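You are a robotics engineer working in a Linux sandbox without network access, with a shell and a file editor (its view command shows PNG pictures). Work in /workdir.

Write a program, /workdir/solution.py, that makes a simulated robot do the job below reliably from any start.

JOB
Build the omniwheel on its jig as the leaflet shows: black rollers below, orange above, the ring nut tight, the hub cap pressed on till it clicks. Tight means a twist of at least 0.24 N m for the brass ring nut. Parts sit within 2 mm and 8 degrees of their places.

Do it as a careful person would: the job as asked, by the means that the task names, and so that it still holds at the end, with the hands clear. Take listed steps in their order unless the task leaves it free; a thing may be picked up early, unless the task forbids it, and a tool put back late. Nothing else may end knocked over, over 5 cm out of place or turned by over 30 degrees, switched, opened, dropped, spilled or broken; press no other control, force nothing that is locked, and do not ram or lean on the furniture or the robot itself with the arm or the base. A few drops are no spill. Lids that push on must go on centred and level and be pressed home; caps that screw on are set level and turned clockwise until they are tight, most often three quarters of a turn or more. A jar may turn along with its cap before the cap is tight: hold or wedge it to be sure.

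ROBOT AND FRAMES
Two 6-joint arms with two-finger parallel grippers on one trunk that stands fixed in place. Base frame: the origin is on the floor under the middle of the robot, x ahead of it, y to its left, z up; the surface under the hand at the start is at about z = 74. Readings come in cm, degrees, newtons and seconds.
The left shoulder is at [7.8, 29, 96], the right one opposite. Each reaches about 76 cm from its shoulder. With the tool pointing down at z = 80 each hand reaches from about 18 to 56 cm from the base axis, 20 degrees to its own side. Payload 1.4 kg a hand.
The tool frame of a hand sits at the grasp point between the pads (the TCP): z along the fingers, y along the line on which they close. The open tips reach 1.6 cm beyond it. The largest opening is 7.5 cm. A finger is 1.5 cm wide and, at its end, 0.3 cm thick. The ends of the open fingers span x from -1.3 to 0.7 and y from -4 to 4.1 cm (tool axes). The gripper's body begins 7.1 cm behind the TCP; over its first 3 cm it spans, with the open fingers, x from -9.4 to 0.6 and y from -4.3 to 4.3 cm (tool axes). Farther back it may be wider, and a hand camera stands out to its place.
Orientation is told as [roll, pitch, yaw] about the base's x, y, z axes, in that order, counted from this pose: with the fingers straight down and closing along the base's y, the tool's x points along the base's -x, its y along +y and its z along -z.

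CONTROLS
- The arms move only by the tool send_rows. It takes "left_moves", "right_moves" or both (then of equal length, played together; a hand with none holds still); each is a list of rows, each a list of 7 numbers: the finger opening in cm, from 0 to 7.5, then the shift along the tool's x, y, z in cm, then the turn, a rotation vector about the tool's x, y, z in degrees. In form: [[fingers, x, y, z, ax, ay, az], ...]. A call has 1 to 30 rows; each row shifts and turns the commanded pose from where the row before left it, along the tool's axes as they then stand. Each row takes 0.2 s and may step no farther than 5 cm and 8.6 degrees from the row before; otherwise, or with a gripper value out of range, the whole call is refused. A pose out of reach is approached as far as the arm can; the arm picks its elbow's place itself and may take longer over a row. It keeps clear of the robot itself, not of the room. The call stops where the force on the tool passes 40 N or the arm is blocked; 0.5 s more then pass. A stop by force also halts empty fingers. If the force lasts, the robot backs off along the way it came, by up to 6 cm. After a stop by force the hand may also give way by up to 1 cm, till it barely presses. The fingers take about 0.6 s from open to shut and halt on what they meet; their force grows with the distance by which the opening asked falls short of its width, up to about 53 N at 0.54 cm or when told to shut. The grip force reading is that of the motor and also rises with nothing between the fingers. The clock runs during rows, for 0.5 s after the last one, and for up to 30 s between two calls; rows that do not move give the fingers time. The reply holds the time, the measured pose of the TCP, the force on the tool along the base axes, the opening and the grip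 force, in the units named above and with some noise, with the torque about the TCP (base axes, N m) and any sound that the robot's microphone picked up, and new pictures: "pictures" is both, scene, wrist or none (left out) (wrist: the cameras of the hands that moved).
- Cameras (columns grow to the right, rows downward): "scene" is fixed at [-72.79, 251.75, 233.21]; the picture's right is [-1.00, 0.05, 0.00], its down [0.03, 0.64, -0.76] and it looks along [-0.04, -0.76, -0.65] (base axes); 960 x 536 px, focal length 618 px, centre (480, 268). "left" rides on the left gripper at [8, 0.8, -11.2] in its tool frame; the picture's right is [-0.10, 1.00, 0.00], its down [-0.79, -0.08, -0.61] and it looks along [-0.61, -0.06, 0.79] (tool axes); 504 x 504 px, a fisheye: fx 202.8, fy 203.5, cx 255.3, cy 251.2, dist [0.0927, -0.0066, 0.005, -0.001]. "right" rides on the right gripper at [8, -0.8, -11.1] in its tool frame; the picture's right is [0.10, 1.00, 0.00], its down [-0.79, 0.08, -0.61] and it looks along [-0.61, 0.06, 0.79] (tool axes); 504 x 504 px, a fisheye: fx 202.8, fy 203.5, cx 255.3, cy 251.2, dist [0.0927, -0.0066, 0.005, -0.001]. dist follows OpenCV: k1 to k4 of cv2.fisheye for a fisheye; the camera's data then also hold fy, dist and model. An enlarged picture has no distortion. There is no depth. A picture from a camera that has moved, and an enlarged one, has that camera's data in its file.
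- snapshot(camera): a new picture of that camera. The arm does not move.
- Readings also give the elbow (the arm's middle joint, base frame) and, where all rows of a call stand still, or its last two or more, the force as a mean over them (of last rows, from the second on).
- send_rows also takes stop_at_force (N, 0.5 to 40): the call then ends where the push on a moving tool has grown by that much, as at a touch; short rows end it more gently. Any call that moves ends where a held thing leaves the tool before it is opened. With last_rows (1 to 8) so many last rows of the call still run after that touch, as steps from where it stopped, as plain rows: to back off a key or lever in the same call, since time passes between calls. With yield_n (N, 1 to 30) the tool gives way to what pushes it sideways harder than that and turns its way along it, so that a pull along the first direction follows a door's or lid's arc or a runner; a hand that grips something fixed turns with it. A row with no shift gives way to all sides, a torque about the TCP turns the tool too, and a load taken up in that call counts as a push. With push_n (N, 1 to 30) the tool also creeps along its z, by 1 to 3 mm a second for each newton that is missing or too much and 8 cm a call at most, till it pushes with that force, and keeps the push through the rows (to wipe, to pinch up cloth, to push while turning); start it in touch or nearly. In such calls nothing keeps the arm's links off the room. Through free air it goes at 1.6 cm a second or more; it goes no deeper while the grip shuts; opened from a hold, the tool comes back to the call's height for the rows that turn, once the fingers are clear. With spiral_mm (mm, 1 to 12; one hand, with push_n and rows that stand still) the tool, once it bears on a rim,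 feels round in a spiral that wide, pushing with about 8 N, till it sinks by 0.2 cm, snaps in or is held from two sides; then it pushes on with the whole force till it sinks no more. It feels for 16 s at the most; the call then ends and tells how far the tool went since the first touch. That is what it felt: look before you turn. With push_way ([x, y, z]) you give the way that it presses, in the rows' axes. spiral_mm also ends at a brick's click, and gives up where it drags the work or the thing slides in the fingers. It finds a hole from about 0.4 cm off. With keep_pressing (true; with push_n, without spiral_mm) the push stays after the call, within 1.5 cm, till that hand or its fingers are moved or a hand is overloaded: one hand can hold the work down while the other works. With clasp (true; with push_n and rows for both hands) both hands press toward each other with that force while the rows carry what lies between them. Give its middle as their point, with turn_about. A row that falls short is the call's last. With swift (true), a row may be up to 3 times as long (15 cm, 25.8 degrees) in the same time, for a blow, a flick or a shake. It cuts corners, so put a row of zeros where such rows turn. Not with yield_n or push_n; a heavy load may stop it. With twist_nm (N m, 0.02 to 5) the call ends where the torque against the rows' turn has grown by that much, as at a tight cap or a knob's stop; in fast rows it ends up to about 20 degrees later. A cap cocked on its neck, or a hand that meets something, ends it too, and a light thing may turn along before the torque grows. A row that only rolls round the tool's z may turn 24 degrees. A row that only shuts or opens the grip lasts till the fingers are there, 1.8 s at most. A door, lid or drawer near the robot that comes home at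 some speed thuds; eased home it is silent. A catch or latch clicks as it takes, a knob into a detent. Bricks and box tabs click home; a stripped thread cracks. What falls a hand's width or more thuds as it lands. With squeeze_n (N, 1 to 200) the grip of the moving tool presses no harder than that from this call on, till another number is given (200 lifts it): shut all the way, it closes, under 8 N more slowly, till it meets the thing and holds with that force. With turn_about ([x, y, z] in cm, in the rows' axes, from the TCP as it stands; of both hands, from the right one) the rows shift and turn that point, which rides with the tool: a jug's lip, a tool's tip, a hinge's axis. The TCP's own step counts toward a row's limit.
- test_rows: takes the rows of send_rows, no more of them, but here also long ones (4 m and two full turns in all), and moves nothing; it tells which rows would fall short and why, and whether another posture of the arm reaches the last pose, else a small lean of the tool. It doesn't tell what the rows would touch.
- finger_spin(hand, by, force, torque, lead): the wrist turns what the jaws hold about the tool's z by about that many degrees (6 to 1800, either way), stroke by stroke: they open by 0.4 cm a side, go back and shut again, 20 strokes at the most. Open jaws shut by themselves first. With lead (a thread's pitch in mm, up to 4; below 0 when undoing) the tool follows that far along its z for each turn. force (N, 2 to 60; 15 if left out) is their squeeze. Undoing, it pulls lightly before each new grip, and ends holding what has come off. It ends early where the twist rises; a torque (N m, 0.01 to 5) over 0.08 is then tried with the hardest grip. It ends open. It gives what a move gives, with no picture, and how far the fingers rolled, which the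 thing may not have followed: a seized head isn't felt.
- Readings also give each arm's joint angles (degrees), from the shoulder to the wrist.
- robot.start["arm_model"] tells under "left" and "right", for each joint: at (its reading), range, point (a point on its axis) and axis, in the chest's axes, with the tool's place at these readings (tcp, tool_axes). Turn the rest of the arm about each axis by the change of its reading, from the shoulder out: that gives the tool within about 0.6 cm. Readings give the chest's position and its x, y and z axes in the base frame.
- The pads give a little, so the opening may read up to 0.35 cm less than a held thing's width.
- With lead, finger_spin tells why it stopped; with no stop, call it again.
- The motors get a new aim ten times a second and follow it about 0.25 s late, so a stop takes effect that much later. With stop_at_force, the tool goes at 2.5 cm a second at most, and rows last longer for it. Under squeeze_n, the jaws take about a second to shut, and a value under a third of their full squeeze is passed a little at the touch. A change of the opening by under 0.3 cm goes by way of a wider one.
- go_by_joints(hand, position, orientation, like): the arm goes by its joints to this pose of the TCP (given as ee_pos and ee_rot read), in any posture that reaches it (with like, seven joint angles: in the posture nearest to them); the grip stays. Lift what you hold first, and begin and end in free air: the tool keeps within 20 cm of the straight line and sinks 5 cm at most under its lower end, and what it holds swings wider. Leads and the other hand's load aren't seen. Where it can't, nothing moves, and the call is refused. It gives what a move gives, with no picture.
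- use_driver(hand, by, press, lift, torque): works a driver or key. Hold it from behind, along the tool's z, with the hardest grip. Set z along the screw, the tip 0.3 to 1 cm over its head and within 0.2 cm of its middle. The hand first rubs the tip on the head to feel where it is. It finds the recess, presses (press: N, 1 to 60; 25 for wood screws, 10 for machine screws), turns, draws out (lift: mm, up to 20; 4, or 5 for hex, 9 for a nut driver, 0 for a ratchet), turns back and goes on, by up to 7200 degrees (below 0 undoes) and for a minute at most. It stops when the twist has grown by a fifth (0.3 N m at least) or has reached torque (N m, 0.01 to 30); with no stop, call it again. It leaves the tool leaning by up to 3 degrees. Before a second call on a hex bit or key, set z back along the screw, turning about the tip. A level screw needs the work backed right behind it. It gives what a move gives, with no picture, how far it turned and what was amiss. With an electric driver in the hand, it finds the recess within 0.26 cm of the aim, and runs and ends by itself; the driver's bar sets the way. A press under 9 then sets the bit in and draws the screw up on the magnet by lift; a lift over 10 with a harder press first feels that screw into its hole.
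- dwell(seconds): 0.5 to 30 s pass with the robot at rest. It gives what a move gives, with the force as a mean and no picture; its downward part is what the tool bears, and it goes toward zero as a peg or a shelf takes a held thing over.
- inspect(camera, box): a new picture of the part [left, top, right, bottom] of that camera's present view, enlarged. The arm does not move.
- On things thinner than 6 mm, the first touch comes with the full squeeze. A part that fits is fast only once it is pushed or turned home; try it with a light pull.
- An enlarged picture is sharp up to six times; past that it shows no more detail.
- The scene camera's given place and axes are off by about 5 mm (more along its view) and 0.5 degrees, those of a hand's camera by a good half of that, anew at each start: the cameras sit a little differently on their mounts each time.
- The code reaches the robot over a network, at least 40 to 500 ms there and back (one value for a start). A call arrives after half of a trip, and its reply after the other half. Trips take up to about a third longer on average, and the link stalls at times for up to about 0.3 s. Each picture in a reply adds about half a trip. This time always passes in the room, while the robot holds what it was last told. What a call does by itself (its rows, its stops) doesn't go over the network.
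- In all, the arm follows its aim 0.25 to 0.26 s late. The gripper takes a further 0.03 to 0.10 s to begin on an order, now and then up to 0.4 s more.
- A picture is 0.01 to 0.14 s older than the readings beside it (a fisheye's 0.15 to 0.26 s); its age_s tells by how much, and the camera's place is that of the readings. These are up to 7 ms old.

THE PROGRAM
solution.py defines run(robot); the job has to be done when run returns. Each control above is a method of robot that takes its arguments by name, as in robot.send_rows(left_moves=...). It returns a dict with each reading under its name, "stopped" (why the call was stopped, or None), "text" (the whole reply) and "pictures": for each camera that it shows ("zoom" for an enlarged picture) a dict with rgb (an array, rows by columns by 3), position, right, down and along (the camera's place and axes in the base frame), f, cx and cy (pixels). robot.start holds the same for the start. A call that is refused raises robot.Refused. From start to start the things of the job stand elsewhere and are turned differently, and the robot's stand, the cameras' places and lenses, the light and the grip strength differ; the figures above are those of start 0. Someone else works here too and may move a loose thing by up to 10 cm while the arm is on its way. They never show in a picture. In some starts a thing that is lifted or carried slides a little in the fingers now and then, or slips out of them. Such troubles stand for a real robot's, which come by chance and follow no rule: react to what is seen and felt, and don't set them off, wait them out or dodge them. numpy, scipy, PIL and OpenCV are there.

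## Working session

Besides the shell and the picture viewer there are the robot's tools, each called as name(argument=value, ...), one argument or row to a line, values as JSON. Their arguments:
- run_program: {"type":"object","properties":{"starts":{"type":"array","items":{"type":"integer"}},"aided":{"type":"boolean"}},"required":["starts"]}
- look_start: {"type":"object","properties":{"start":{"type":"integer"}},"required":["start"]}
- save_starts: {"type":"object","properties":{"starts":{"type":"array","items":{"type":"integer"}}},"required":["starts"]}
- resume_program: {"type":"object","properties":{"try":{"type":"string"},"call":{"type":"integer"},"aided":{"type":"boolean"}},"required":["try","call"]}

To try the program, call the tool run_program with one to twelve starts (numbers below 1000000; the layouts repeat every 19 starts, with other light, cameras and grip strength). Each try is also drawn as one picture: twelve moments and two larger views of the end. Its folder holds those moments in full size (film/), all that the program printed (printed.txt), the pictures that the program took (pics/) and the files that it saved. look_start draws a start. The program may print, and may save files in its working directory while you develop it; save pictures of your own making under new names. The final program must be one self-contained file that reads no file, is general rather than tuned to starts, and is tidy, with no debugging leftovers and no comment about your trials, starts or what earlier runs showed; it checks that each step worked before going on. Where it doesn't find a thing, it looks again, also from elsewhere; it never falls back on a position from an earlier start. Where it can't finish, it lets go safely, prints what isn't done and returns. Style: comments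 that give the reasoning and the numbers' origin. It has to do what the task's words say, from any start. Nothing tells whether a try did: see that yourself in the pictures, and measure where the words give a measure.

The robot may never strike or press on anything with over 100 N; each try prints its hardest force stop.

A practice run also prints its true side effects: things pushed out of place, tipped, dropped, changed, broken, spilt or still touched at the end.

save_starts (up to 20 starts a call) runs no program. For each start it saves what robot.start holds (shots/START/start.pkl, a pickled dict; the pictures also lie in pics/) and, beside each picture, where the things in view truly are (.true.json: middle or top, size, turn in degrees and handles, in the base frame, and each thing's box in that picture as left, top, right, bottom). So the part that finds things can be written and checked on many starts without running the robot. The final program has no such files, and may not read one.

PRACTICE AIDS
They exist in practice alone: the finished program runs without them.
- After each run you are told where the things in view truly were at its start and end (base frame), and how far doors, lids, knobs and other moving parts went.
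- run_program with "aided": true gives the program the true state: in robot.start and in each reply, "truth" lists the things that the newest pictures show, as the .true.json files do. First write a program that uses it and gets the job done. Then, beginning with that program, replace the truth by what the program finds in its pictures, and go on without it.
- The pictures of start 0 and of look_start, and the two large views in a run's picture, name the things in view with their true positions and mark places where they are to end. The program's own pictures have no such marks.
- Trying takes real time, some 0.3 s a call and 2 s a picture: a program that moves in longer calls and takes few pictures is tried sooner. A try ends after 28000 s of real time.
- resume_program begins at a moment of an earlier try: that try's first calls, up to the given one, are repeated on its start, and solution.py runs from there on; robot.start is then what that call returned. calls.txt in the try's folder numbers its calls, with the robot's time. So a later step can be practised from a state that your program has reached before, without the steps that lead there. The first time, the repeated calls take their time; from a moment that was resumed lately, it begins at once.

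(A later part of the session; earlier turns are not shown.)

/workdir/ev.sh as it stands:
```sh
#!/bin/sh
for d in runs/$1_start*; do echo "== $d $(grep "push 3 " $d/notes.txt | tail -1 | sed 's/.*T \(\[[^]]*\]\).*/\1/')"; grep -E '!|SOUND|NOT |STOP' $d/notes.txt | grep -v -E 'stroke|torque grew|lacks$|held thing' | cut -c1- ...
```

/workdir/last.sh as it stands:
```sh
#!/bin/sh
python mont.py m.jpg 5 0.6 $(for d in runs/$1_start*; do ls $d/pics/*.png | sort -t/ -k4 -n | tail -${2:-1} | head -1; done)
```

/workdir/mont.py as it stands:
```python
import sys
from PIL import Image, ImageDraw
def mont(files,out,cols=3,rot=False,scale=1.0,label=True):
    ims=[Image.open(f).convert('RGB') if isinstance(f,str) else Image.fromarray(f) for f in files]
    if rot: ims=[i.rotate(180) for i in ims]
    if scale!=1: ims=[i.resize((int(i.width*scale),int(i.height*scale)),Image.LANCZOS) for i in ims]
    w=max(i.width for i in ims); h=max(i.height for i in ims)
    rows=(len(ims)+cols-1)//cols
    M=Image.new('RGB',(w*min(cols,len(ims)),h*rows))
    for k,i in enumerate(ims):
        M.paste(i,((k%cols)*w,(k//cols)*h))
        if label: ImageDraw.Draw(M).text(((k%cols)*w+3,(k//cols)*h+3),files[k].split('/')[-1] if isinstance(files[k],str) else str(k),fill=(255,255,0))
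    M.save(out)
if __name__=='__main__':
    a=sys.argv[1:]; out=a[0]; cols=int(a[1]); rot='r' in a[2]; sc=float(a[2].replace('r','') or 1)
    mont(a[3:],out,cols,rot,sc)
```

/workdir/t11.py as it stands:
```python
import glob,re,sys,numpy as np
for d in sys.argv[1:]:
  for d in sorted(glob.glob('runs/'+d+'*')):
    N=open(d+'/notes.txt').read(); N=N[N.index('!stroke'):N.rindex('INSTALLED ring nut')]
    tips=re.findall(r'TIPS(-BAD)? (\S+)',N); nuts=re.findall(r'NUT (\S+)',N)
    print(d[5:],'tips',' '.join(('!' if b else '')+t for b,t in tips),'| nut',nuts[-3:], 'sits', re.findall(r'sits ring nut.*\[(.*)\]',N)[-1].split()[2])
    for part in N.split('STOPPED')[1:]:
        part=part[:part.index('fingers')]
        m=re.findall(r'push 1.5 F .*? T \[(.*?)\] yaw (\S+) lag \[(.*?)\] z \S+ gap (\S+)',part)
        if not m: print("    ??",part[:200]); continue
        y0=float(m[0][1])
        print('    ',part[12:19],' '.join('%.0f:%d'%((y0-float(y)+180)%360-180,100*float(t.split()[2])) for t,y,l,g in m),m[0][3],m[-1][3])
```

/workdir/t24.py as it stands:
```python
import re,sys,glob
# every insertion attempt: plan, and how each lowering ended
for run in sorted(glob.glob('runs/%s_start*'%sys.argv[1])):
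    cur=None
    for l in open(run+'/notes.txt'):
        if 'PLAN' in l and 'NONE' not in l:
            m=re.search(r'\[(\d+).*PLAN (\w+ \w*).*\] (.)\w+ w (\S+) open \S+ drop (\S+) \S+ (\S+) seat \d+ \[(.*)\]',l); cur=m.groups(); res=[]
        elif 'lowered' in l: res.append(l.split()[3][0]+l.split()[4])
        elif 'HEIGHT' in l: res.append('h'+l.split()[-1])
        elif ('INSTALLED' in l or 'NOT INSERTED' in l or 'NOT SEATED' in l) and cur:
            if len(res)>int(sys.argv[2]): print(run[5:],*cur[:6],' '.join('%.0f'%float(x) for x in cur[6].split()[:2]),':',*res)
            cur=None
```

run_program(
  starts=[171,172,173,174,176,184,167,1000,2001,30002,400003,77777],
)

```text
start 171: the program ran to its end; ended at 945 s after 535 calls; force stops 0; side effects: none; picture: runs/048_start171/film.png
truly, at the start (base frame, cm): wheel hub middle [60.4, 8.2, 78.2], turned -154.0 degrees; grey lower disc middle [74.6, 32.0, 74.6], turned -1.0 degrees; white middle disc middle [60.3, 24.7, 75.1], turned 103.0 degrees; blue top disc middle [60.0, -1.3, 75.3], turned -87.0 degrees; black barrel roller middle [35.8, 6.2, 75.0], turned 169.0 degrees; black barrel roller middle [59.1, 36.0, 75.0], turned -117.0 degrees; black barrel roller middle [52.9, 11.5, 75.8], turned -1.0 degrees; black barrel roller middle [58.8, 15.4, 75.0], turned 119.0 degrees; black barrel roller middle [46.3, -0.6, 75.0], turned -13.0 degrees; black barrel roller middle [57.5, 41.9, 75.0], turned -35.0 degrees; orange barrel roller middle [51.3, -28.9, 75.0], turned 74.0 degrees; orange barrel roller middle [57.0, -17.2, 75.0], turned -19.0 degrees; orange barrel roller middle [33.8, -14.8, 75.0], turned -138.0 degrees; orange barrel roller middle [59.0, -27.6,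 75.0], turned 57.0 degrees; orange barrel roller middle [38.8, 10.9, 75.0], turned -120.0 degrees; brass ring nut middle [50.1, -19.3, 74.4], turned -64.0 degrees
truly, at the end (base frame, cm): wheel hub middle [48.0, 10.0, 80.6], turned -149.0 degrees; grey lower disc middle [48.0, 10.0, 77.7], turned -29.0 degrees; white middle disc middle [60.3, 24.7, 75.1], turned 103.0 degrees; blue top disc middle [60.0, -1.3, 75.3], turned -87.0 degrees; black barrel roller middle [47.9, 14.0, 78.2], turned -179.0 degrees; black barrel roller middle [51.4, 12.0, 78.2], turned 122.0 degrees; black barrel roller middle [44.6, 7.9, 78.2], turned -58.0 degrees; black barrel roller middle [51.5, 8.0, 78.2], turned -119.0 degrees; black barrel roller middle [44.6, 11.9, 78.2], turned 61.0 degrees; black barrel roller middle [48.2, 6.0, 78.2], turned 1.0 degrees; orange barrel roller middle [70.1, -1.9, 75.0], turned -172.0 degrees; orange barrel roller middle [51.3, -28.9, 75.0], turned 74.0 degrees; orange barrel roller middle [57.0, -17.2, 75.0], turned -19.0 degrees; orange barrel roller middle [33.8, -14.8, 75.0], turned -138.0 degrees; orange barrel roller middle [59.0, -27.6, 75.0], turned 57.0 degrees; orange barrel roller middle [38.8, 10.9, 75.0], turned -120.0 degrees
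Stopped: a white disc is nowhere to be seen
Not fitted: white disc, orange roller, blue disc, ring nut, hub cap

start 172: the program ran to its end; ended at 1427 s after 711 calls; force stops 0; side effects: none; picture: runs/048_start172/film.png
truly, at the start (base frame, cm): wheel hub middle [68.7, -32.5, 78.2], turned 33.0 degrees; grey lower disc middle [60.9, 26.9, 74.6], turned -89.0 degrees; white middle disc middle [62.2, 0.1, 75.1], turned -145.0 degrees; blue top disc middle [61.8, -18.6, 75.3], turned -88.0 degrees; black barrel roller middle [47.5, -1.0, 75.8], turned -17.0 degrees; black barrel roller middle [65.2, 11.4, 75.0], turned 173.0 degrees; black barrel roller middle [37.8, 10.0, 75.0], turned -14.0 degrees; black barrel roller middle [25.8, 18.0, 75.0], turned -79.0 degrees; black barrel roller middle [31.4, 7.0, 75.0], turned 13.0 degrees; black barrel roller middle [36.3, 15.1, 75.0], turned 135.0 degrees; orange barrel roller middle [34.4, -40.8, 75.0], turned -42.0 degrees; orange barrel roller middle [58.1, -29.2, 75.0], turned -43.0 degrees; orange barrel roller middle [65.7, -44.2, 75.0], turned 81.0 degrees; orange barrel roller middle [33.0, -10.7, 75.0], turned -72.0 degrees; orange barrel roller middle [46.6, -13.9, 75.0], turned -176.0 degrees; orange barrel roller middle [70.4, -20.6, 75.0], turned -102.0 degrees
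truly, at the end (base frame, cm): wheel hub middle [48.0, -5.0, 80.6], turned 28.0 degrees; grey lower disc middle [48.0, -5.0, 77.7], turned -154.0 degrees; white middle disc middle [48.0, -5.0, 79.5], turned -153.0 degrees; blue top disc middle [48.0, -5.0, 81.8], turned -93.0 degrees; black barrel roller middle [44.7, -2.9, 78.2], turned -124.0 degrees; black barrel roller middle [51.4, -7.2, 78.2], turned -123.0 degrees; black barrel roller middle [51.6, -3.2, 78.2], turned -63.0 degrees; black barrel roller middle [47.8, -9.0, 78.2], turned 177.0 degrees; black barrel roller middle [44.5, -6.8, 78.2], turned 116.0 degrees; orange barrel roller middle [45.8, -8.3, 80.4], turned -33.0 degrees; orange barrel roller middle [49.9, -8.5, 80.4], turned 27.0 degrees; orange barrel roller middle [52.0, -5.2, 80.4], turned 87.0 degrees; orange barrel roller middle [44.0, -4.8, 80.4], turned -93.0 degrees; orange barrel roller middle [46.2, -1.4, 80.4], turned -153.0 degrees; orange barrel roller middle [50.2, -1.7, 80.4], turned -33.0 degrees; brass ring nut middle [48.0, -5.0, 83.5], turned 172.0 degrees
The omniwheel is built: all parts sit, the ring nut is tight and the hub cap is on.

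start 173: the program ran to its end; ended at 1485 s after 806 calls; force stops 0; side effects: none; picture: runs/048_start173/film.png
truly, at the start (base frame, cm): wheel hub middle [57.5, 32.5, 78.2], turned 17.0 degrees; grey lower disc middle [72.9, 36.1, 74.6], turned -141.0 degrees; white middle disc middle [61.1, 18.4, 75.1], turned 6.0 degrees; blue top disc middle [35.6, 0.4, 75.3], turned 39.0 degrees; black barrel roller middle [32.0, 11.0, 75.0], turned -56.0 degrees; black barrel roller middle [52.1, 7.3, 75.8], turned -111.0 degrees; black barrel roller middle [36.2, 27.6, 75.0], turned -134.0 degrees; black barrel roller middle [59.2, 4.8, 75.0], turned 26.0 degrees; black barrel roller middle [67.2, -1.3, 75.0], turned 144.0 degrees; black barrel roller middle [30.6, 21.4, 75.0], turned 136.0 degrees; orange barrel roller middle [56.6, -20.1, 75.0], turned 110.0 degrees; orange barrel roller middle [57.0, -3.3, 75.0], turned -61.0 degrees; orange barrel roller middle [39.4, -22.5, 75.0], turned 125.0 degrees; orange barrel roller middle [50.9, -12.7, 75.8], turned -8.0 degrees; orange barrel roller middle [47.2, 9.1, 75.8], turned 134.0 degrees; orange barrel roller middle [25.3, -7.8, 75.0], turned -128.0 degrees
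truly, at the end (base frame, cm): wheel hub middle [48.0, 5.0, 80.6], turned 28.0 degrees; grey lower disc middle [48.0, 5.0, 77.7], turned -152.0 degrees; white middle disc middle [48.0, 5.0, 79.5], turned -32.0 degrees; blue top disc middle [48.0, 5.0, 81.8], turned 28.0 degrees; black barrel roller middle [47.8, 1.0, 78.2], turned 179.0 degrees; black barrel roller middle [44.5, 3.2, 78.2], turned -62.0 degrees; black barrel roller middle [51.5, 6.9, 78.2], turned -62.0 degrees; black barrel roller middle [51.4, 2.9, 78.2], turned -121.0 degrees; black barrel roller middle [44.6, 7.1, 78.2], turned 59.0 degrees; orange barrel roller middle [50.2, 8.4, 80.4], turned 148.0 degrees; orange barrel roller middle [52.0, 4.9, 80.4], turned -92.0 degrees; orange barrel roller middle [46.1, 8.5, 80.4], turned -152.0 degrees; orange barrel roller middle [49.8, 1.4, 80.4], turned 28.0 degrees; orange barrel roller middle [44.0, 5.1, 80.4], turned 88.0 degrees; orange barrel roller middle [45.9, 1.6, 80.4], turned 148.0 degrees; brass ring nut middle [48.0, 5.0, 83.5], turned 154.0 degrees
The omniwheel is built: all parts sit, the ring nut is tight and the hub cap is on.

start 174: the program ran to its end; ended at 1000 s after 560 calls; force stops 0; side effects: none; picture: runs/048_start174/film.png
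truly, at the start (base frame, cm): wheel hub middle [61.0, 13.0, 78.2], turned -123.0 degrees; grey lower disc middle [69.4, 39.4, 74.6], turned 130.0 degrees; white middle disc middle [61.0, 22.8, 75.1], turned -98.0 degrees; blue top disc middle [37.5, -25.2, 75.3], turned 18.0 degrees; black barrel roller middle [48.7, 5.2, 75.8], turned 129.0 degrees; black barrel roller middle [40.9, 27.5, 75.4], turned -37.0 degrees; black barrel roller middle [52.4, 9.9, 75.8], turned -154.0 degrees; black barrel roller middle [29.7, 30.8, 75.0], turned -28.0 degrees; black barrel roller middle [41.2, 33.1, 75.1], turned -177.0 degrees; black barrel roller middle [63.1, 2.4, 75.0], turned 100.0 degrees; orange barrel roller middle [67.3, 9.5, 75.0], turned 68.0 degrees; orange barrel roller middle [57.7, 3.6, 75.0], turned 15.0 degrees; orange barrel roller middle [35.9, 7.9, 75.0], turned 116.0 degrees; orange barrel roller middle [66.3, -3.8, 75.0], turned -28.0 degrees; orange barrel roller middle [36.6, -15.4, 75.0], turned -121.0 degrees; orange barrel roller middle [39.8, -2.7, 75.0], turned 149.0 degrees
truly, at the end (base frame, cm): wheel hub middle [30.2, 2.5, 76.8], turned -141.0 degrees; grey lower disc middle [28.5, 1.3, 78.2], turned -33.0 degrees; white middle disc middle [61.0, 22.8, 75.1], turned -98.0 degrees; blue top disc middle [37.5, -25.2, 75.3], turned 18.0 degrees; black barrel roller middle [44.5, 8.4, 75.8], turned 128.0 degrees; black barrel roller middle [34.6, 0.2, 75.0], turned -2.0 degrees; black barrel roller middle [45.3, -0.5, 75.0], turned -87.0 degrees; black barrel roller middle [42.0, 6.0, 75.0], turned 95.0 degrees; black barrel roller middle [33.7, -5.9, 75.0], turned 138.0 degrees; black barrel roller middle [63.1, 2.4, 75.0], turned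 100.0 degrees; orange barrel roller middle [67.3, 9.5, 75.0], turned 68.0 degrees; orange barrel roller middle [57.7, 3.6, 75.0], turned 15.0 degrees; orange barrel roller middle [35.9, 7.9, 75.0], turned 116.0 degrees; orange barrel roller middle [66.3, -3.8, 75.0], turned -28.0 degrees; orange barrel roller middle [36.6, -15.4, 75.0], turned -121.0 degrees; orange barrel roller middle [38.7, -5.6, 75.0], turned 164.0 degrees
Stopped: a grey disc is nowhere to be seen
Not fitted: grey disc, black roller, white disc, orange roller, blue disc, ring nut, hub cap

start 176: the program ran to its end; ended at 1413 s after 781 calls; force stops 0; side effects: none; picture: runs/048_start176/film.png
truly, at the start (base frame, cm): wheel hub middle [60.3, -17.8, 78.2], turned -55.0 degrees; grey lower disc middle [60.6, 43.5, 74.6], turned -123.0 degrees; white middle disc middle [60.1, 23.9, 75.1], turned -88.0 degrees; blue top disc middle [62.1, -2.2, 75.3], turned -91.0 degrees; black barrel roller middle [39.9, 6.6, 75.0], turned 76.0 degrees; black barrel roller middle [38.5, 17.4, 75.0], turned -94.0 degrees; black barrel roller middle [57.6, 12.0, 75.0], turned -99.0 degrees; black barrel roller middle [73.6, 32.4, 75.0], turned -16.0 degrees; black barrel roller middle [48.8, 14.5, 75.8], turned -45.0 degrees; black barrel roller middle [49.0, -0.6, 75.1], turned 76.0 degrees; orange barrel roller middle [51.8, 7.5, 75.8], turned 129.0 degrees; orange barrel roller middle [67.4, -21.6, 75.0], turned -117.0 degrees; orange barrel roller middle [37.5, 1.2, 75.0], turned -85.0 degrees; orange barrel roller middle [44.1, -25.5, 75.0], turned -70.0 degrees; orange barrel roller middle [38.0, -7.4, 75.0], turned -107.0 degrees; orange barrel roller middle [63.8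, 5.8, 75.0], turned -8.0 degrees
truly, at the end (base frame, cm): wheel hub middle [48.0, 10.0, 80.6], turned -32.0 degrees; grey lower disc middle [48.0, 10.0, 77.7], turned -151.0 degrees; white middle disc middle [48.0, 10.0, 79.5], turned -91.0 degrees; blue top disc middle [48.0, 10.0, 81.8], turned -151.0 degrees; black barrel roller middle [44.6, 12.0, 78.2], turned -121.0 degrees; black barrel roller middle [48.1, 14.0, 78.2], turned -1.0 degrees; black barrel roller middle [51.4, 8.0, 78.2], turned -121.0 degrees; black barrel roller middle [51.5, 11.9, 78.2], turned -61.0 degrees; black barrel roller middle [47.9, 6.0, 78.2], turned 179.0 degrees; black barrel roller middle [44.5, 8.1, 78.2], turned 119.0 degrees; orange barrel roller middle [44.0, 10.1, 80.4], turned 89.0 degrees; orange barrel roller middle [50.1, 13.4, 80.3], turned 149.0 degrees; orange barrel roller middle [46.1, 13.5, 80.4], turned 29.0 degrees; orange barrel roller middle [49.9, 6.5, 80.4], turned 29.0 degrees; orange barrel roller middle [45.9, 6.6, 80.4], turned 149.0 degrees; orange barrel roller middle [52.0, 9.9, 80.4], turned 89.0 degrees
The omniwheel is built: all parts sit, the ring nut is tight and the hub cap is on.

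start 184: the program ran to its end; ended at 1696 s after 798 calls; force stops 0; side effects: none; picture: runs/048_start184/film.png
truly, at the start (base frame, cm): wheel hub middle [36.9, 13.4, 78.2], turned -46.0 degrees; grey lower disc middle [61.7, 38.0, 74.6], turned -160.0 degrees; white middle disc middle [59.5, 16.0, 75.1], turned 5.0 degrees; blue top disc middle [60.4, -3.3, 75.3], turned -81.0 degrees; black barrel roller middle [30.1, 15.2, 75.0], turned 131.0 degrees; black barrel roller middle [40.0, 22.3, 75.0], turned 101.0 degrees; black barrel roller middle [44.4, 19.6, 75.0], turned -86.0 degrees; black barrel roller middle [38.6, 27.7, 75.0], turned 27.0 degrees; black barrel roller middle [39.1, -2.0, 75.0], turned 83.0 degrees; orange barrel roller middle [69.3, 7.3, 75.0], turned -131.0 degrees; orange barrel roller middle [41.4, 5.9, 75.0], turned -80.0 degrees; orange barrel roller middle [70.7, -0.7, 75.0], turned 117.0 degrees; orange barrel roller middle [47.9, -14.2, 76.0], turned -45.0 degrees; orange barrel roller middle [39.3, -19.8, 75.0], turned -78.0 degrees; orange barrel roller middle [38.2, -7.6, 75.0], turned -67.0 degrees; brass ring nut middle [38.6, 6.6, 74.4], turned -22.0 degrees
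truly, at the end (base frame, cm): grey lower disc middle [48.0, 10.0, 77.7], turned -152.0 degrees; white middle disc middle [48.0, 10.0, 79.5], turned -33.0 degrees; blue top disc middle [48.0, 10.0, 81.8], turned -32.0 degrees; black barrel roller middle [44.7, 12.1, 78.2], turned -122.0 degrees; black barrel roller middle [48.2, 14.0, 78.2], turned 178.0 degrees; black barrel roller middle [47.9, 6.0, 78.2], turned -2.0 degrees; black barrel roller middle [44.5, 8.1, 78.2], turned -63.0 degrees; black barrel roller middle [51.6, 11.8, 78.2], turned 118.0 degrees; orange barrel roller middle [49.9, 6.5, 80.4], turned -153.0 degrees; orange barrel roller middle [44.0, 10.1, 80.4], turned -93.0 degrees; orange barrel roller middle [52.0, 9.8, 80.4], turned 88.0 degrees; orange barrel roller middle [50.2, 13.4, 80.4], turned -33.0 degrees; orange barrel roller middle [45.9, 6.6, 80.4], turned 148.0 degrees; orange barrel roller middle [46.2, 13.5, 80.4], turned 28.0 degrees; brass ring nut middle [48.0, 10.0, 83.5], turned -36.0 degrees; red hub cap middle [48.0, 10.0, 84.9], turned -55.0 degrees
The omniwheel is built: all parts sit, the ring nut is tight and the hub cap is on.

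start 167: the program ran to its end; ended at 1422 s after 777 calls; force stops 0; side effects: none; picture: runs/048_start167/film.png
truly, at the start (base frame, cm): wheel hub middle [33.6, 23.0, 78.2], turned -96.0 degrees; grey lower disc middle [65.9, 34.4, 74.6], turned 71.0 degrees; white middle disc middle [65.9, 18.9, 75.1], turned -161.0 degrees; blue top disc middle [59.4, -12.5, 75.3], turned 47.0 degrees; black barrel roller middle [30.0, 29.1, 75.0], turned 142.0 degrees; black barrel roller middle [54.9, 12.8, 75.0], turned -31.0 degrees; black barrel roller middle [38.8, 32.2, 75.0], turned 99.0 degrees; black barrel roller middle [36.5, 3.8, 75.0], turned -17.0 degrees; black barrel roller middle [31.4, 4.2, 75.0], turned 10.0 degrees; orange barrel roller middle [52.2, -32.6, 75.0], turned 103.0 degrees; orange barrel roller middle [59.7, -23.9, 75.0], turned 115.0 degrees; orange barrel roller middle [57.2, 7.3, 75.0], turned 121.0 degrees; orange barrel roller middle [54.1, -23.0, 75.0], turned 20.0 degrees; orange barrel roller middle [26.7, -3.4, 75.9], turned -91.0 degrees; orange barrel roller middle [38.7, 9.4, 75.0], turned 66.0 degrees; brass ring nut middle [26.5, -2.1, 74.4], turned 178.0 degrees
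truly, at the end (base frame, cm): wheel hub middle [48.0, 5.0, 80.6], turned -92.0 degrees; grey lower disc middle [48.0, 5.0, 77.7], turned 27.0 degrees; white middle disc middle [48.0, 5.0, 79.5], turned -153.0 degrees; blue top disc middle [48.0, 5.0, 81.8], turned 87.0 degrees; black barrel roller middle [44.7, 7.2, 78.2], turned 57.0 degrees; black barrel roller middle [51.6, 6.8, 78.2], turned -63.0 degrees; black barrel roller middle [51.3, 2.8, 78.2], turned -123.0 degrees; black barrel roller middle [44.5, 3.2, 78.2], turned 117.0 degrees; black barrel roller middle [47.8, 1.0, 78.2], turned -3.0 degrees; black barrel roller middle [48.2, 9.0, 78.2], turned -3.0 degrees; orange barrel roller middle [45.8, 1.7, 80.4], turned 147.0 degrees; orange barrel roller middle [50.1, 8.4, 80.4], turned 147.0 degrees; orange barrel roller middle [52.0, 4.7, 80.4], turned 87.0 degrees; orange barrel roller middle [46.2, 8.5, 80.4], turned 27.0 degrees; orange barrel roller middle [49.8, 1.4, 80.4], turned -153.0 degrees; orange barrel roller middle [44.0, 5.3, 80.4], turned 87.0 degrees
The omniwheel is built: all parts sit, the ring nut is tight and the hub cap is on.

start 1000: the program ran to its end; ended at 1371 s after 813 calls; force stops 0; side effects: none; picture: runs/048_start1000/film.png
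truly, at the start (base frame, cm): wheel hub middle [37.5, 15.1, 78.2], turned -14.0 degrees; grey lower disc middle [71.2, 33.6, 74.6], turned 165.0 degrees; white middle disc middle [67.4, 16.8, 75.1], turned -87.0 degrees; blue top disc middle [71.3, -4.0, 75.3], turned 151.0 degrees; black barrel roller middle [45.9, 7.8, 75.0], turned 157.0 degrees; black barrel roller middle [51.7, -4.5, 75.0], turned 39.0 degrees; black barrel roller middle [69.1, 7.4, 75.0], turned -35.0 degrees; black barrel roller middle [43.4, 14.8, 75.0], turned -89.0 degrees; black barrel roller middle [59.5, -3.1, 75.0], turned -162.0 degrees; black barrel roller middle [40.5, 23.1, 75.0], turned 40.0 degrees; orange barrel roller middle [45.5, -0.7, 75.0], turned -54.0 degrees; orange barrel roller middle [65.6, -20.6, 75.0], turned -80.0 degrees; orange barrel roller middle [44.1, -15.3, 75.0], turned -68.0 degrees; orange barrel roller middle [47.9, -32.0, 75.0], turned 12.0 degrees; orange barrel roller middle [56.7, -30.6, 75.0], turned 54.0 degrees; orange barrel roller middle [38.5, -18.8, 75.0], turned -99.0 degrees
truly, at the end (base frame, cm): grey lower disc middle [53.0, 5.0, 77.7], turned 145.0 degrees; white middle disc middle [53.0, 5.0, 79.5], turned -95.0 degrees; blue top disc middle [53.0, 5.0, 81.8], turned -155.0 degrees; black barrel roller middle [53.3, 9.0, 78.2], turned 175.0 degrees; black barrel roller middle [52.7, 1.0, 78.2], turned -4.0 degrees; black barrel roller middle [56.6, 6.7, 78.2], turned -65.0 degrees; black barrel roller middle [49.4, 3.3, 78.2], turned -64.0 degrees; black barrel roller middle [56.3, 2.7, 78.2], turned -124.0 degrees; black barrel roller middle [49.8, 7.3, 78.2], turned 55.0 degrees; orange barrel roller middle [49.0, 5.4,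 80.4], turned -95.0 degrees; orange barrel roller middle [57.0, 4.6, 80.4], turned -95.0 degrees; orange barrel roller middle [51.4, 8.6, 80.4], turned 25.0 degrees; orange barrel roller middle [54.7, 1.3, 80.4], turned 25.0 degrees; orange barrel roller middle [55.3, 8.3, 80.4], turned 144.0 degrees; orange barrel roller middle [50.7, 1.7, 80.4], turned 145.0 degrees; brass ring nut middle [53.0, 5.0, 83.5], turned -146.0 degrees
The omniwheel is built: all parts sit, the ring nut is tight and the hub cap is on.

start 2001: the program ran to its end; ended at 1523 s after 720 calls; force stops 0; side effects: none; picture: runs/048_start2001/film.png
truly, at the start (base frame, cm): wheel hub middle [54.7, -33.8, 78.2], turned 177.0 degrees; grey lower disc middle [67.7, 21.4, 74.6], turned 89.0 degrees; white middle disc middle [64.0, 6.1, 75.1], turned -83.0 degrees; blue top disc middle [59.3, -14.4, 75.3], turned -59.0 degrees; black barrel roller middle [39.6, -9.7, 75.0], turned -122.0 degrees; black barrel roller middle [52.4, -3.5, 75.8], turned 151.0 degrees; black barrel roller middle [69.5, -6.3, 75.0], turned 71.0 degrees; black barrel roller middle [36.4, -0.9, 75.0], turned 144.0 degrees; black barrel roller middle [48.6, -9.8, 75.8], turned -50.0 degrees; black barrel roller middle [27.4, 13.0, 75.0], turned -152.0 degrees; orange barrel roller middle [42.8, 5.0, 75.0], turned -74.0 degrees; orange barrel roller middle [40.1, -15.0, 75.0], turned -17.0 degrees; orange barrel roller middle [61.6, -29.3, 75.0], turned -168.0 degrees; orange barrel roller middle [27.5, 0.4, 75.0], turned 90.0 degrees; orange barrel roller middle [34.7, -23.8, 75.0], turned -149.0 degrees; orange barrel roller middle [58.5, -24.7, 75.0], turned -15.0 degrees
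truly, at the end (base frame, cm): wheel hub middle [48.0, -5.0, 80.6], turned -92.0 degrees; grey lower disc middle [48.0, -5.0, 77.7], turned 27.0 degrees; white middle disc middle [48.0, -5.0, 79.5], turned -94.0 degrees; blue top disc middle [48.0, -5.0, 81.8], turned -34.0 degrees; black barrel roller middle [44.7, -2.8, 78.2], turned -123.0 degrees; black barrel roller middle [48.1, -1.0, 78.2], turned 177.0 degrees; black barrel roller middle [51.3, -7.2, 78.2], turned 57.0 degrees; black barrel roller middle [44.4, -6.8, 78.2], turned 117.0 degrees; black barrel roller middle [47.7, -9.0, 78.2], turned -3.0 degrees; orange barrel roller middle [44.0, -4.7, 80.4], turned -94.0 degrees; orange barrel roller middle [45.7, -8.3, 80.4], turned -34.0 degrees; orange barrel roller middle [52.0, -5.2, 80.4], turned -94.0 degrees; orange barrel roller middle [46.2, -1.5, 80.4], turned -154.0 degrees; orange barrel roller middle [49.8, -8.5, 80.4], turned -154.0 degrees; orange barrel roller middle [50.2, -1.7, 80.4], turned -34.0 degrees; brass ring nut middle [48.0, -5.0, 83.5], turned 32.0 degrees
The omniwheel is built: all parts sit, the ring nut is tight and the hub cap is on.

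start 30002: the program ran to its end; ended at 1624 s after 798 calls; force stops 0; side effects: none; picture: runs/048_start30002/film.png
truly, at the start (base frame, cm): wheel hub middle [68.7, -32.5, 78.2], turned 33.0 degrees; grey lower disc middle [60.9, 26.9, 74.6], turned -89.0 degrees; white middle disc middle [62.2, 0.1, 75.1], turned -145.0 degrees; blue top disc middle [61.8, -18.6, 75.3], turned -88.0 degrees; black barrel roller middle [47.5, -1.0, 75.8], turned -17.0 degrees; black barrel roller middle [65.2, 11.4, 75.0], turned 173.0 degrees; black barrel roller middle [37.8, 10.0, 75.0], turned -14.0 degrees; black barrel roller middle [25.8, 18.0, 75.0], turned -79.0 degrees; black barrel roller middle [31.4, 7.0, 75.0], turned 13.0 degrees; black barrel roller middle [36.3, 15.1, 75.0], turned 135.0 degrees; orange barrel roller middle [34.4, -40.8, 75.0], turned -42.0 degrees; orange barrel roller middle [58.1, -29.2, 75.0], turned -43.0 degrees; orange barrel roller middle [65.7, -44.2, 75.0], turned 81.0 degrees; orange barrel roller middle [33.0, -10.7, 75.0], turned -72.0 degrees; orange barrel roller middle [46.6, -13.9, 75.0], turned -176.0 degrees; orange barrel roller middle [70.4, -20.6, 75.0], turned -102.0 degrees
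truly, at the end (base frame, cm): grey lower disc middle [48.0, -5.0, 77.7], turned 145.0 degrees; white middle disc middle [48.0, -5.0, 79.5], turned -155.0 degrees; blue top disc middle [48.0, -5.0, 81.8], turned -35.0 degrees; black barrel roller middle [44.8, -2.7, 78.2], turned -125.0 degrees; black barrel roller middle [51.3, -7.3, 78.2], turned -125.0 degrees; black barrel roller middle [47.6, -9.0, 78.2], turned -5.0 degrees; black barrel roller middle [44.4, -6.7, 78.2], turned 115.0 degrees; black barrel roller middle [51.6, -3.4, 78.2], turned 114.0 degrees; orange barrel roller middle [45.7, -8.3, 80.4], turned -35.0 degrees; orange barrel roller middle [46.3, -1.4, 80.4], turned 25.0 degrees; orange barrel roller middle [50.3, -1.8, 80.4], turned 145.0 degrees; orange barrel roller middle [44.0, -4.6, 80.4], turned -95.0 degrees; orange barrel roller middle [49.7, -8.6, 80.4], turned -155.0 degrees; orange barrel roller middle [52.0, -5.3, 80.4], turned -95.0 degrees; brass ring nut middle [48.0, -5.0, 83.5], turned 2.0 degrees; red hub cap middle [48.0, -5.0, 84.9], turned -96.0 degrees
The omniwheel is built: all parts sit, the ring nut is tight and the hub cap is on.

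start 400003: the program ran to its end; ended at 1587 s after 740 calls; force stops 0; side effects: none; picture: runs/048_start400003/film.png
truly, at the start (base frame, cm): wheel hub middle [33.6, 23.0, 78.2], turned -96.0 degrees; grey lower disc middle [65.9, 34.4, 74.6], turned 71.0 degrees; white middle disc middle [65.9, 18.9, 75.1], turned -161.0 degrees; blue top disc middle [59.4, -12.5, 75.3], turned 47.0 degrees; black barrel roller middle [30.0, 29.1, 75.0], turned 142.0 degrees; black barrel roller middle [54.9, 12.9, 75.0], turned -31.0 degrees; black barrel roller middle [38.8, 32.3, 75.0], turned 99.0 degrees; black barrel roller middle [36.5, 3.8, 75.0], turned -17.0 degrees; black barrel roller middle [31.4, 4.2, 75.0], turned 10.0 degrees; orange barrel roller middle [52.2, -32.5, 75.0], turned 103.0 degrees; orange barrel roller middle [59.7, -23.8, 75.0], turned 115.0 degrees; orange barrel roller middle [57.2, 7.3, 75.0], turned 121.0 degrees; orange barrel roller middle [54.1, -23.0, 75.0], turned 20.0 degrees; orange barrel roller middle [26.7, -3.4, 75.9], turned -91.0 degrees; orange barrel roller middle [38.7, 9.4, 75.0], turned 66.0 degrees; brass ring nut middle [26.5, -2.1, 74.4], turned 178.0 degrees
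truly, at the end (base frame, cm): grey lower disc middle [48.0, 5.0, 77.7], turned 28.0 degrees; white middle disc middle [48.0, 5.0, 79.5], turned 148.0 degrees; blue top disc middle [48.0, 5.0, 81.8], turned 88.0 degrees; black barrel roller middle [44.7, 7.2, 78.2], turned 58.0 degrees; black barrel roller middle [51.5, 6.8, 78.2], turned -62.0 degrees; black barrel roller middle [51.3, 2.9, 78.2], turned -122.0 degrees; black barrel roller middle [44.5, 3.2, 78.2], turned 118.0 degrees; black barrel roller middle [47.8, 1.0, 78.2], turned -2.0 degrees; black barrel roller middle [48.1, 9.0, 78.2], turned -2.0 degrees; orange barrel roller middle [45.9, 1.6, 80.4], turned 148.0 degrees; orange barrel roller middle [50.2, 8.3, 80.4], turned 148.0 degrees; orange barrel roller middle [52.0, 4.8, 80.4], turned 88.0 degrees; orange barrel roller middle [46.1, 8.5, 80.4], turned 29.0 degrees; orange barrel roller middle [49.9, 1.5, 80.4], turned -152.0 degrees; orange barrel roller middle [44.1, 5.2, 80.4], turned 88.0 degrees; brass ring nut middle [48.0, 5.0, 83.5], turned -145.0 degrees
The omniwheel is built: all parts sit, the ring nut is tight and the hub cap is on.

start 77777: the program ran to its end; ended at 1750 s after 868 calls; force stops 0; side effects: none; picture: runs/048_start77777/film.png
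truly, at the start (base frame, cm): wheel hub middle [55.7, -22.5, 78.2], turned 12.0 degrees; grey lower disc middle [60.3, 22.2, 74.6], turned -75.0 degrees; white middle disc middle [28.6, 3.2, 75.1], turned 77.0 degrees; blue top disc middle [66.8, -0.4, 75.3], turned -118.0 degrees; black barrel roller middle [37.1, 19.4, 75.0], turned 61.0 degrees; black barrel roller middle [71.2, 21.6, 75.0], turned -32.0 degrees; black barrel roller middle [36.5, 24.7, 75.0], turned 99.0 degrees; black barrel roller middle [41.1, 31.2, 75.0], turned 32.0 degrees; black barrel roller middle [59.6, 5.6, 75.0], turned 106.0 degrees; black barrel roller middle [71.5, 33.9, 75.0], turned 158.0 degrees; orange barrel roller middle [38.2, 6.8, 75.0], turned -65.0 degrees; orange barrel roller middle [31.1, -11.2, 75.0], turned -62.0 degrees; orange barrel roller middle [59.8, -16.9, 75.0], turned 70.0 degrees; orange barrel roller middle [60.0, 10.0, 75.0], turned -85.0 degrees; orange barrel roller middle [36.2, 12.7, 75.0], turned 91.0 degrees; orange barrel roller middle [58.7, -11.9, 75.0], turned -26.0 degrees
truly, at the end (base frame, cm): wheel hub middle [48.0, 10.0, 80.6], turned 88.0 degrees; grey lower disc middle [48.0, 10.0, 77.7], turned -92.0 degrees; white middle disc middle [48.0, 10.0, 79.5], turned 87.0 degrees; blue top disc middle [48.0, 10.0, 81.8], turned -93.0 degrees; black barrel roller middle [47.9, 6.0, 78.2], turned -3.0 degrees; black barrel roller middle [44.6, 12.0, 78.2], turned -122.0 degrees; black barrel roller middle [48.1, 14.0, 78.2], turned -2.0 degrees; black barrel roller middle [44.5, 8.1, 78.2], turned 117.0 degrees; orange barrel roller middle [44.0, 10.1, 80.4], turned -93.0 degrees; orange barrel roller middle [45.9, 6.6, 80.4], turned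 147.0 degrees; orange barrel roller middle [49.9, 6.5, 80.4], turned 28.0 degrees; orange barrel roller middle [50.1, 13.4, 80.4], turned -33.0 degrees; orange barrel roller middle [46.1, 13.5, 80.4], turned -153.0 degrees; orange barrel roller middle [52.0, 9.9, 80.4], turned 88.0 degrees; brass ring nut middle [48.0, 10.0, 83.5], turned 172.0 degrees; red hub cap middle [48.0, 10.0, 84.9], turned 85.0 degrees
The omniwheel is built: all parts sit, the ring nut is tight and the hub cap is on.
```

```bash
cd /workdir && python t11.py 048 | cut -c1-200; ./ev.sh 048 | cut -c1-400; ./last.sh 048
```

```text
048_start1000 tips 1.35 1.34 1.32 1.09 1.14 1.07 0.82 1.08 0.96 0.72 0.49 0.86 0.66 0.63 0.73 !0.17 0.37 0.44 | nut ['0.03', '-0.05', '-0.01'] sits -0.04
     row 9 ( 0:-2 2:31 3:24 5:27 7:27 9:36 11:36 13:41 14:43 16:49 18:68 3.11 3.11
048_start167 tips 1.39 1.19 1.19 0.83 1.17 0.87 0.7 0.66 0.82 0.49 0.43 0.4 | nut ['0.22', '0.14', '0.04'] sits -0.02
     row 13  0:2 1:18 2:22 4:28 6:48 8:48 9:39 11:48 13:49 15:56 3.19 3.19
== runs/048_start1000 
[310 470] !nopick;[805 1356] SOUND heard snap;
== runs/048_start167 
[355 604] !nopick;[769 1406] SOUND heard snap;
== runs/048_start171 
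[106 171] !survey lacks white disc;[402 720] !survey lacks white disc;[468 831] !survey lacks white disc;[534 942] !survey lacks white disc;
== runs/048_start172 
[193 355] !nopick;[332 626] !lineup none;[703 1411] SOUND heard snap;
== runs/048_start173 
[85 126] !nopick;[340 589] !lineup none;[517 900] !nopick;[798 1470] SOUND heard snap;
== runs/048_start174 
[274 501] !NOT INSERTED;[282 517] !right_wheel;[356 660] !lineup none;[358 664] !lineup none;[358 664] !NOT INSERTED;[366 679] !right_wheel;[451 824] !survey lacks grey disc;[503 904] !survey lacks grey disc;[559 994] !survey lacks grey disc;
== runs/048_start176 
[83 111] !nopick;[575 962] !nopick;[773 1399] SOUND heard snap;
== runs/048_start184 
[214 390] !lineup none;[300 566] !nopick;[315 602] !nopick;[537 1083] !nopick;[569 1158] !nopick;[751 1605] !nopick;[790 1679] SOUND heard snap;
== runs/048_start2001 
[280 544] !lineup none;[282 548] !lineup none;[282 548] !NOT INSERTED;[712 1505] SOUND heard snap;
== runs/048_start30002 
[221 417] !nopick;[348 668] !lineup none;[350 672] !lineup none;[350 672] !NOT INSERTED;[622 1220] !SLIPPED [ 50.41 -14.54 84.59] 1.3;[790 1609] SOUND heard snap;
== runs/048_start400003 
[732 1568] SOUND heard snap;
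== runs/048_start77777 
[547 1032] !NOT INSERTED;[561 1069] !nopick;[616 1170] !doubt orange roller 5 0.16 0.35 [ 0.03 -0.03 0.54 0.11 10.36 5.49;[616 1170] !right_wheel;[623 1184] !doubt orange roller 5 0.13 0.57 [ 0.09 0.01 0.58 0.07 22.07 0.78;[623 1184] NOT SEATED orange roller;[687 1327] !SLIPPED [46.38 7.91 88.37] 1.52;[860 1734] SOUND heard snap;
048_start167 118 grey disc l 5.71 0.0 p42/r0 0 0 : T-0.16 hinf T-0.1 hinf T0.03 h0.1
048_start173 398 orange roller l 2.0 0.3 p8/r36 -4 -0 : F0.92 F0.95 F0.95 T0.2 h0.26
048_start30002 470 orange roller r 2.0 0.37 p9/r30 1 -4 : F1.14 F1.01 F1.1 T0.61 h0.54
048_start400003 216 black roller r 2.0 0.25 p8/r36 0 -4 : F1.0 F0.92 F0.96 T0.37 h0.32
048_start77777 467 orange roller r 3.2 0.9 p36/r0 2 3 : T1.07 hinf T0.99 hinf T1.12 hinf T1.07 hinf T1.0 hinf T1.31 hinf
Traceback (most recent call last):
  File "/workdir/t11.py", line 4, in <module>
    N=open(d+'/notes.txt').read(); N=N[N.index('!stroke'):N.rindex('INSTALLED ring nut')]
                                       ~~~~~~~^^^^^^^^^^^
ValueError: substring not found
```

```bash
cd /workdir && ls src && wc src/* && ./ev.sh 048 | head -120
```

```text
a_geometry.py
b_shapes.py
c_parts.py
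c_zhand.py
c_zkinds.py
d_vision.py
e_colours.py
f_arm.py
g_cell.py
h_plan.py
i_job.py
j_build.py
   108    466   3197 src/a_geometry.py
   194    982   8312 src/b_shapes.py
    44    364   2698 src/c_parts.py
    33    319   2201 src/c_zhand.py
   124   1161   8129 src/c_zkinds.py
   206   1360  10840 src/d_vision.py
   110    744   5602 src/e_colours.py
   327   2237  18090 src/f_arm.py
   378   2342  19468 src/g_cell.py
   158   1189   9000 src/h_plan.py
   146    957   7932 src/i_job.py
   373   2495  20381 src/j_build.py
  2201  14616 115850 total
== runs/048_start1000 
[310 470] !nopick;[805 1356] SOUND heard snap;
== runs/048_start167 
[355 604] !nopick;[769 1406] SOUND heard snap;
== runs/048_start171 
[106 171] !survey lacks white disc;[402 720] !survey lacks white disc;[468 831] !survey lacks white disc;[534 942] !survey lacks white disc;
== runs/048_start172 
[193 355] !nopick;[332 626] !lineup none;[703 1411] SOUND heard snap;
== runs/048_start173 
[85 126] !nopick;[340 589] !lineup none;[517 900] !nopick;[798 1470] SOUND heard snap;
== runs/048_start174 
[274 501] !NOT INSERTED;[282 517] !right_wheel;[356 660] !lineup none;[358 664] !lineup none;[358 664] !NOT INSERTED;[366 679] !right_wheel;[451 824] !survey lacks grey disc;[503 904] !survey lacks grey disc;[559 994] !survey lacks grey disc;
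== runs/048_start176 
[83 111] !nopick;[575 962] !nopick;[773 1399] SOUND heard snap;
== runs/048_start184 
[214 390] !lineup none;[300 566] !nopick;[315 602] !nopick;[537 1083] !nopick;[569 1158] !nopick;[751 1605] !nopick;[790 1679] SOUND heard snap;
== runs/048_start2001 
[280 544] !lineup none;[282 548] !lineup none;[282 548] !NOT INSERTED;[712 1505] SOUND heard snap;
== runs/048_start30002 
[221 417] !nopick;[348 668] !lineup none;[350 672] !lineup none;[350 672] !NOT INSERTED;[622 1220] !SLIPPED [ 50.41 -14.54 84.59] 1.3;[790 1609] SOUND heard snap;
== runs/048_start400003 
[732 1568] SOUND heard snap;
== runs/048_start77777 
[547 1032] !NOT INSERTED;[561 1069] !nopick;[616 1170] !doubt orange roller 5 0.16 0.35 [ 0.03 -0.03 0.54 0.11 10.36 5.49;[616 1170] !right_wheel;[623 1184] !doubt orange roller 5 0.13 0.57 [ 0.09 0.01 0.58 0.07 22.07 0.78;[623 1184] NOT SEATED orange roller;[687 1327] !SLIPPED [46.38 7.91 88.37] 1.52;[860 1734] SOUND heard snap;
048_start167 118 grey disc l 5.71 0.0 p42/r0 0 0 : T-0.16 hinf T-0.1 hinf T0.03 h0.1
048_start173 398 orange roller l 2.0 0.3 p8/r36 -4 -0 : F0.92 F0.95 F0.95 T0.2 h0.26
048_start30002 470 orange roller r 2.0 0.37 p9/r30 1 -4 : F1.14 F1.01 F1.1 T0.61 h0.54
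048_start400003 216 black roller r 2.0 0.25 p8/r36 0 -4 : F1.0 F0.92 F0.96 T0.37 h0.32
048_start77777 467 orange roller r 3.2 0.9 p36/r0 2 3 : T1.07 hinf T0.99 hinf T1.12 hinf T1.07 hinf T1.0 hinf T1.31 hinf
```

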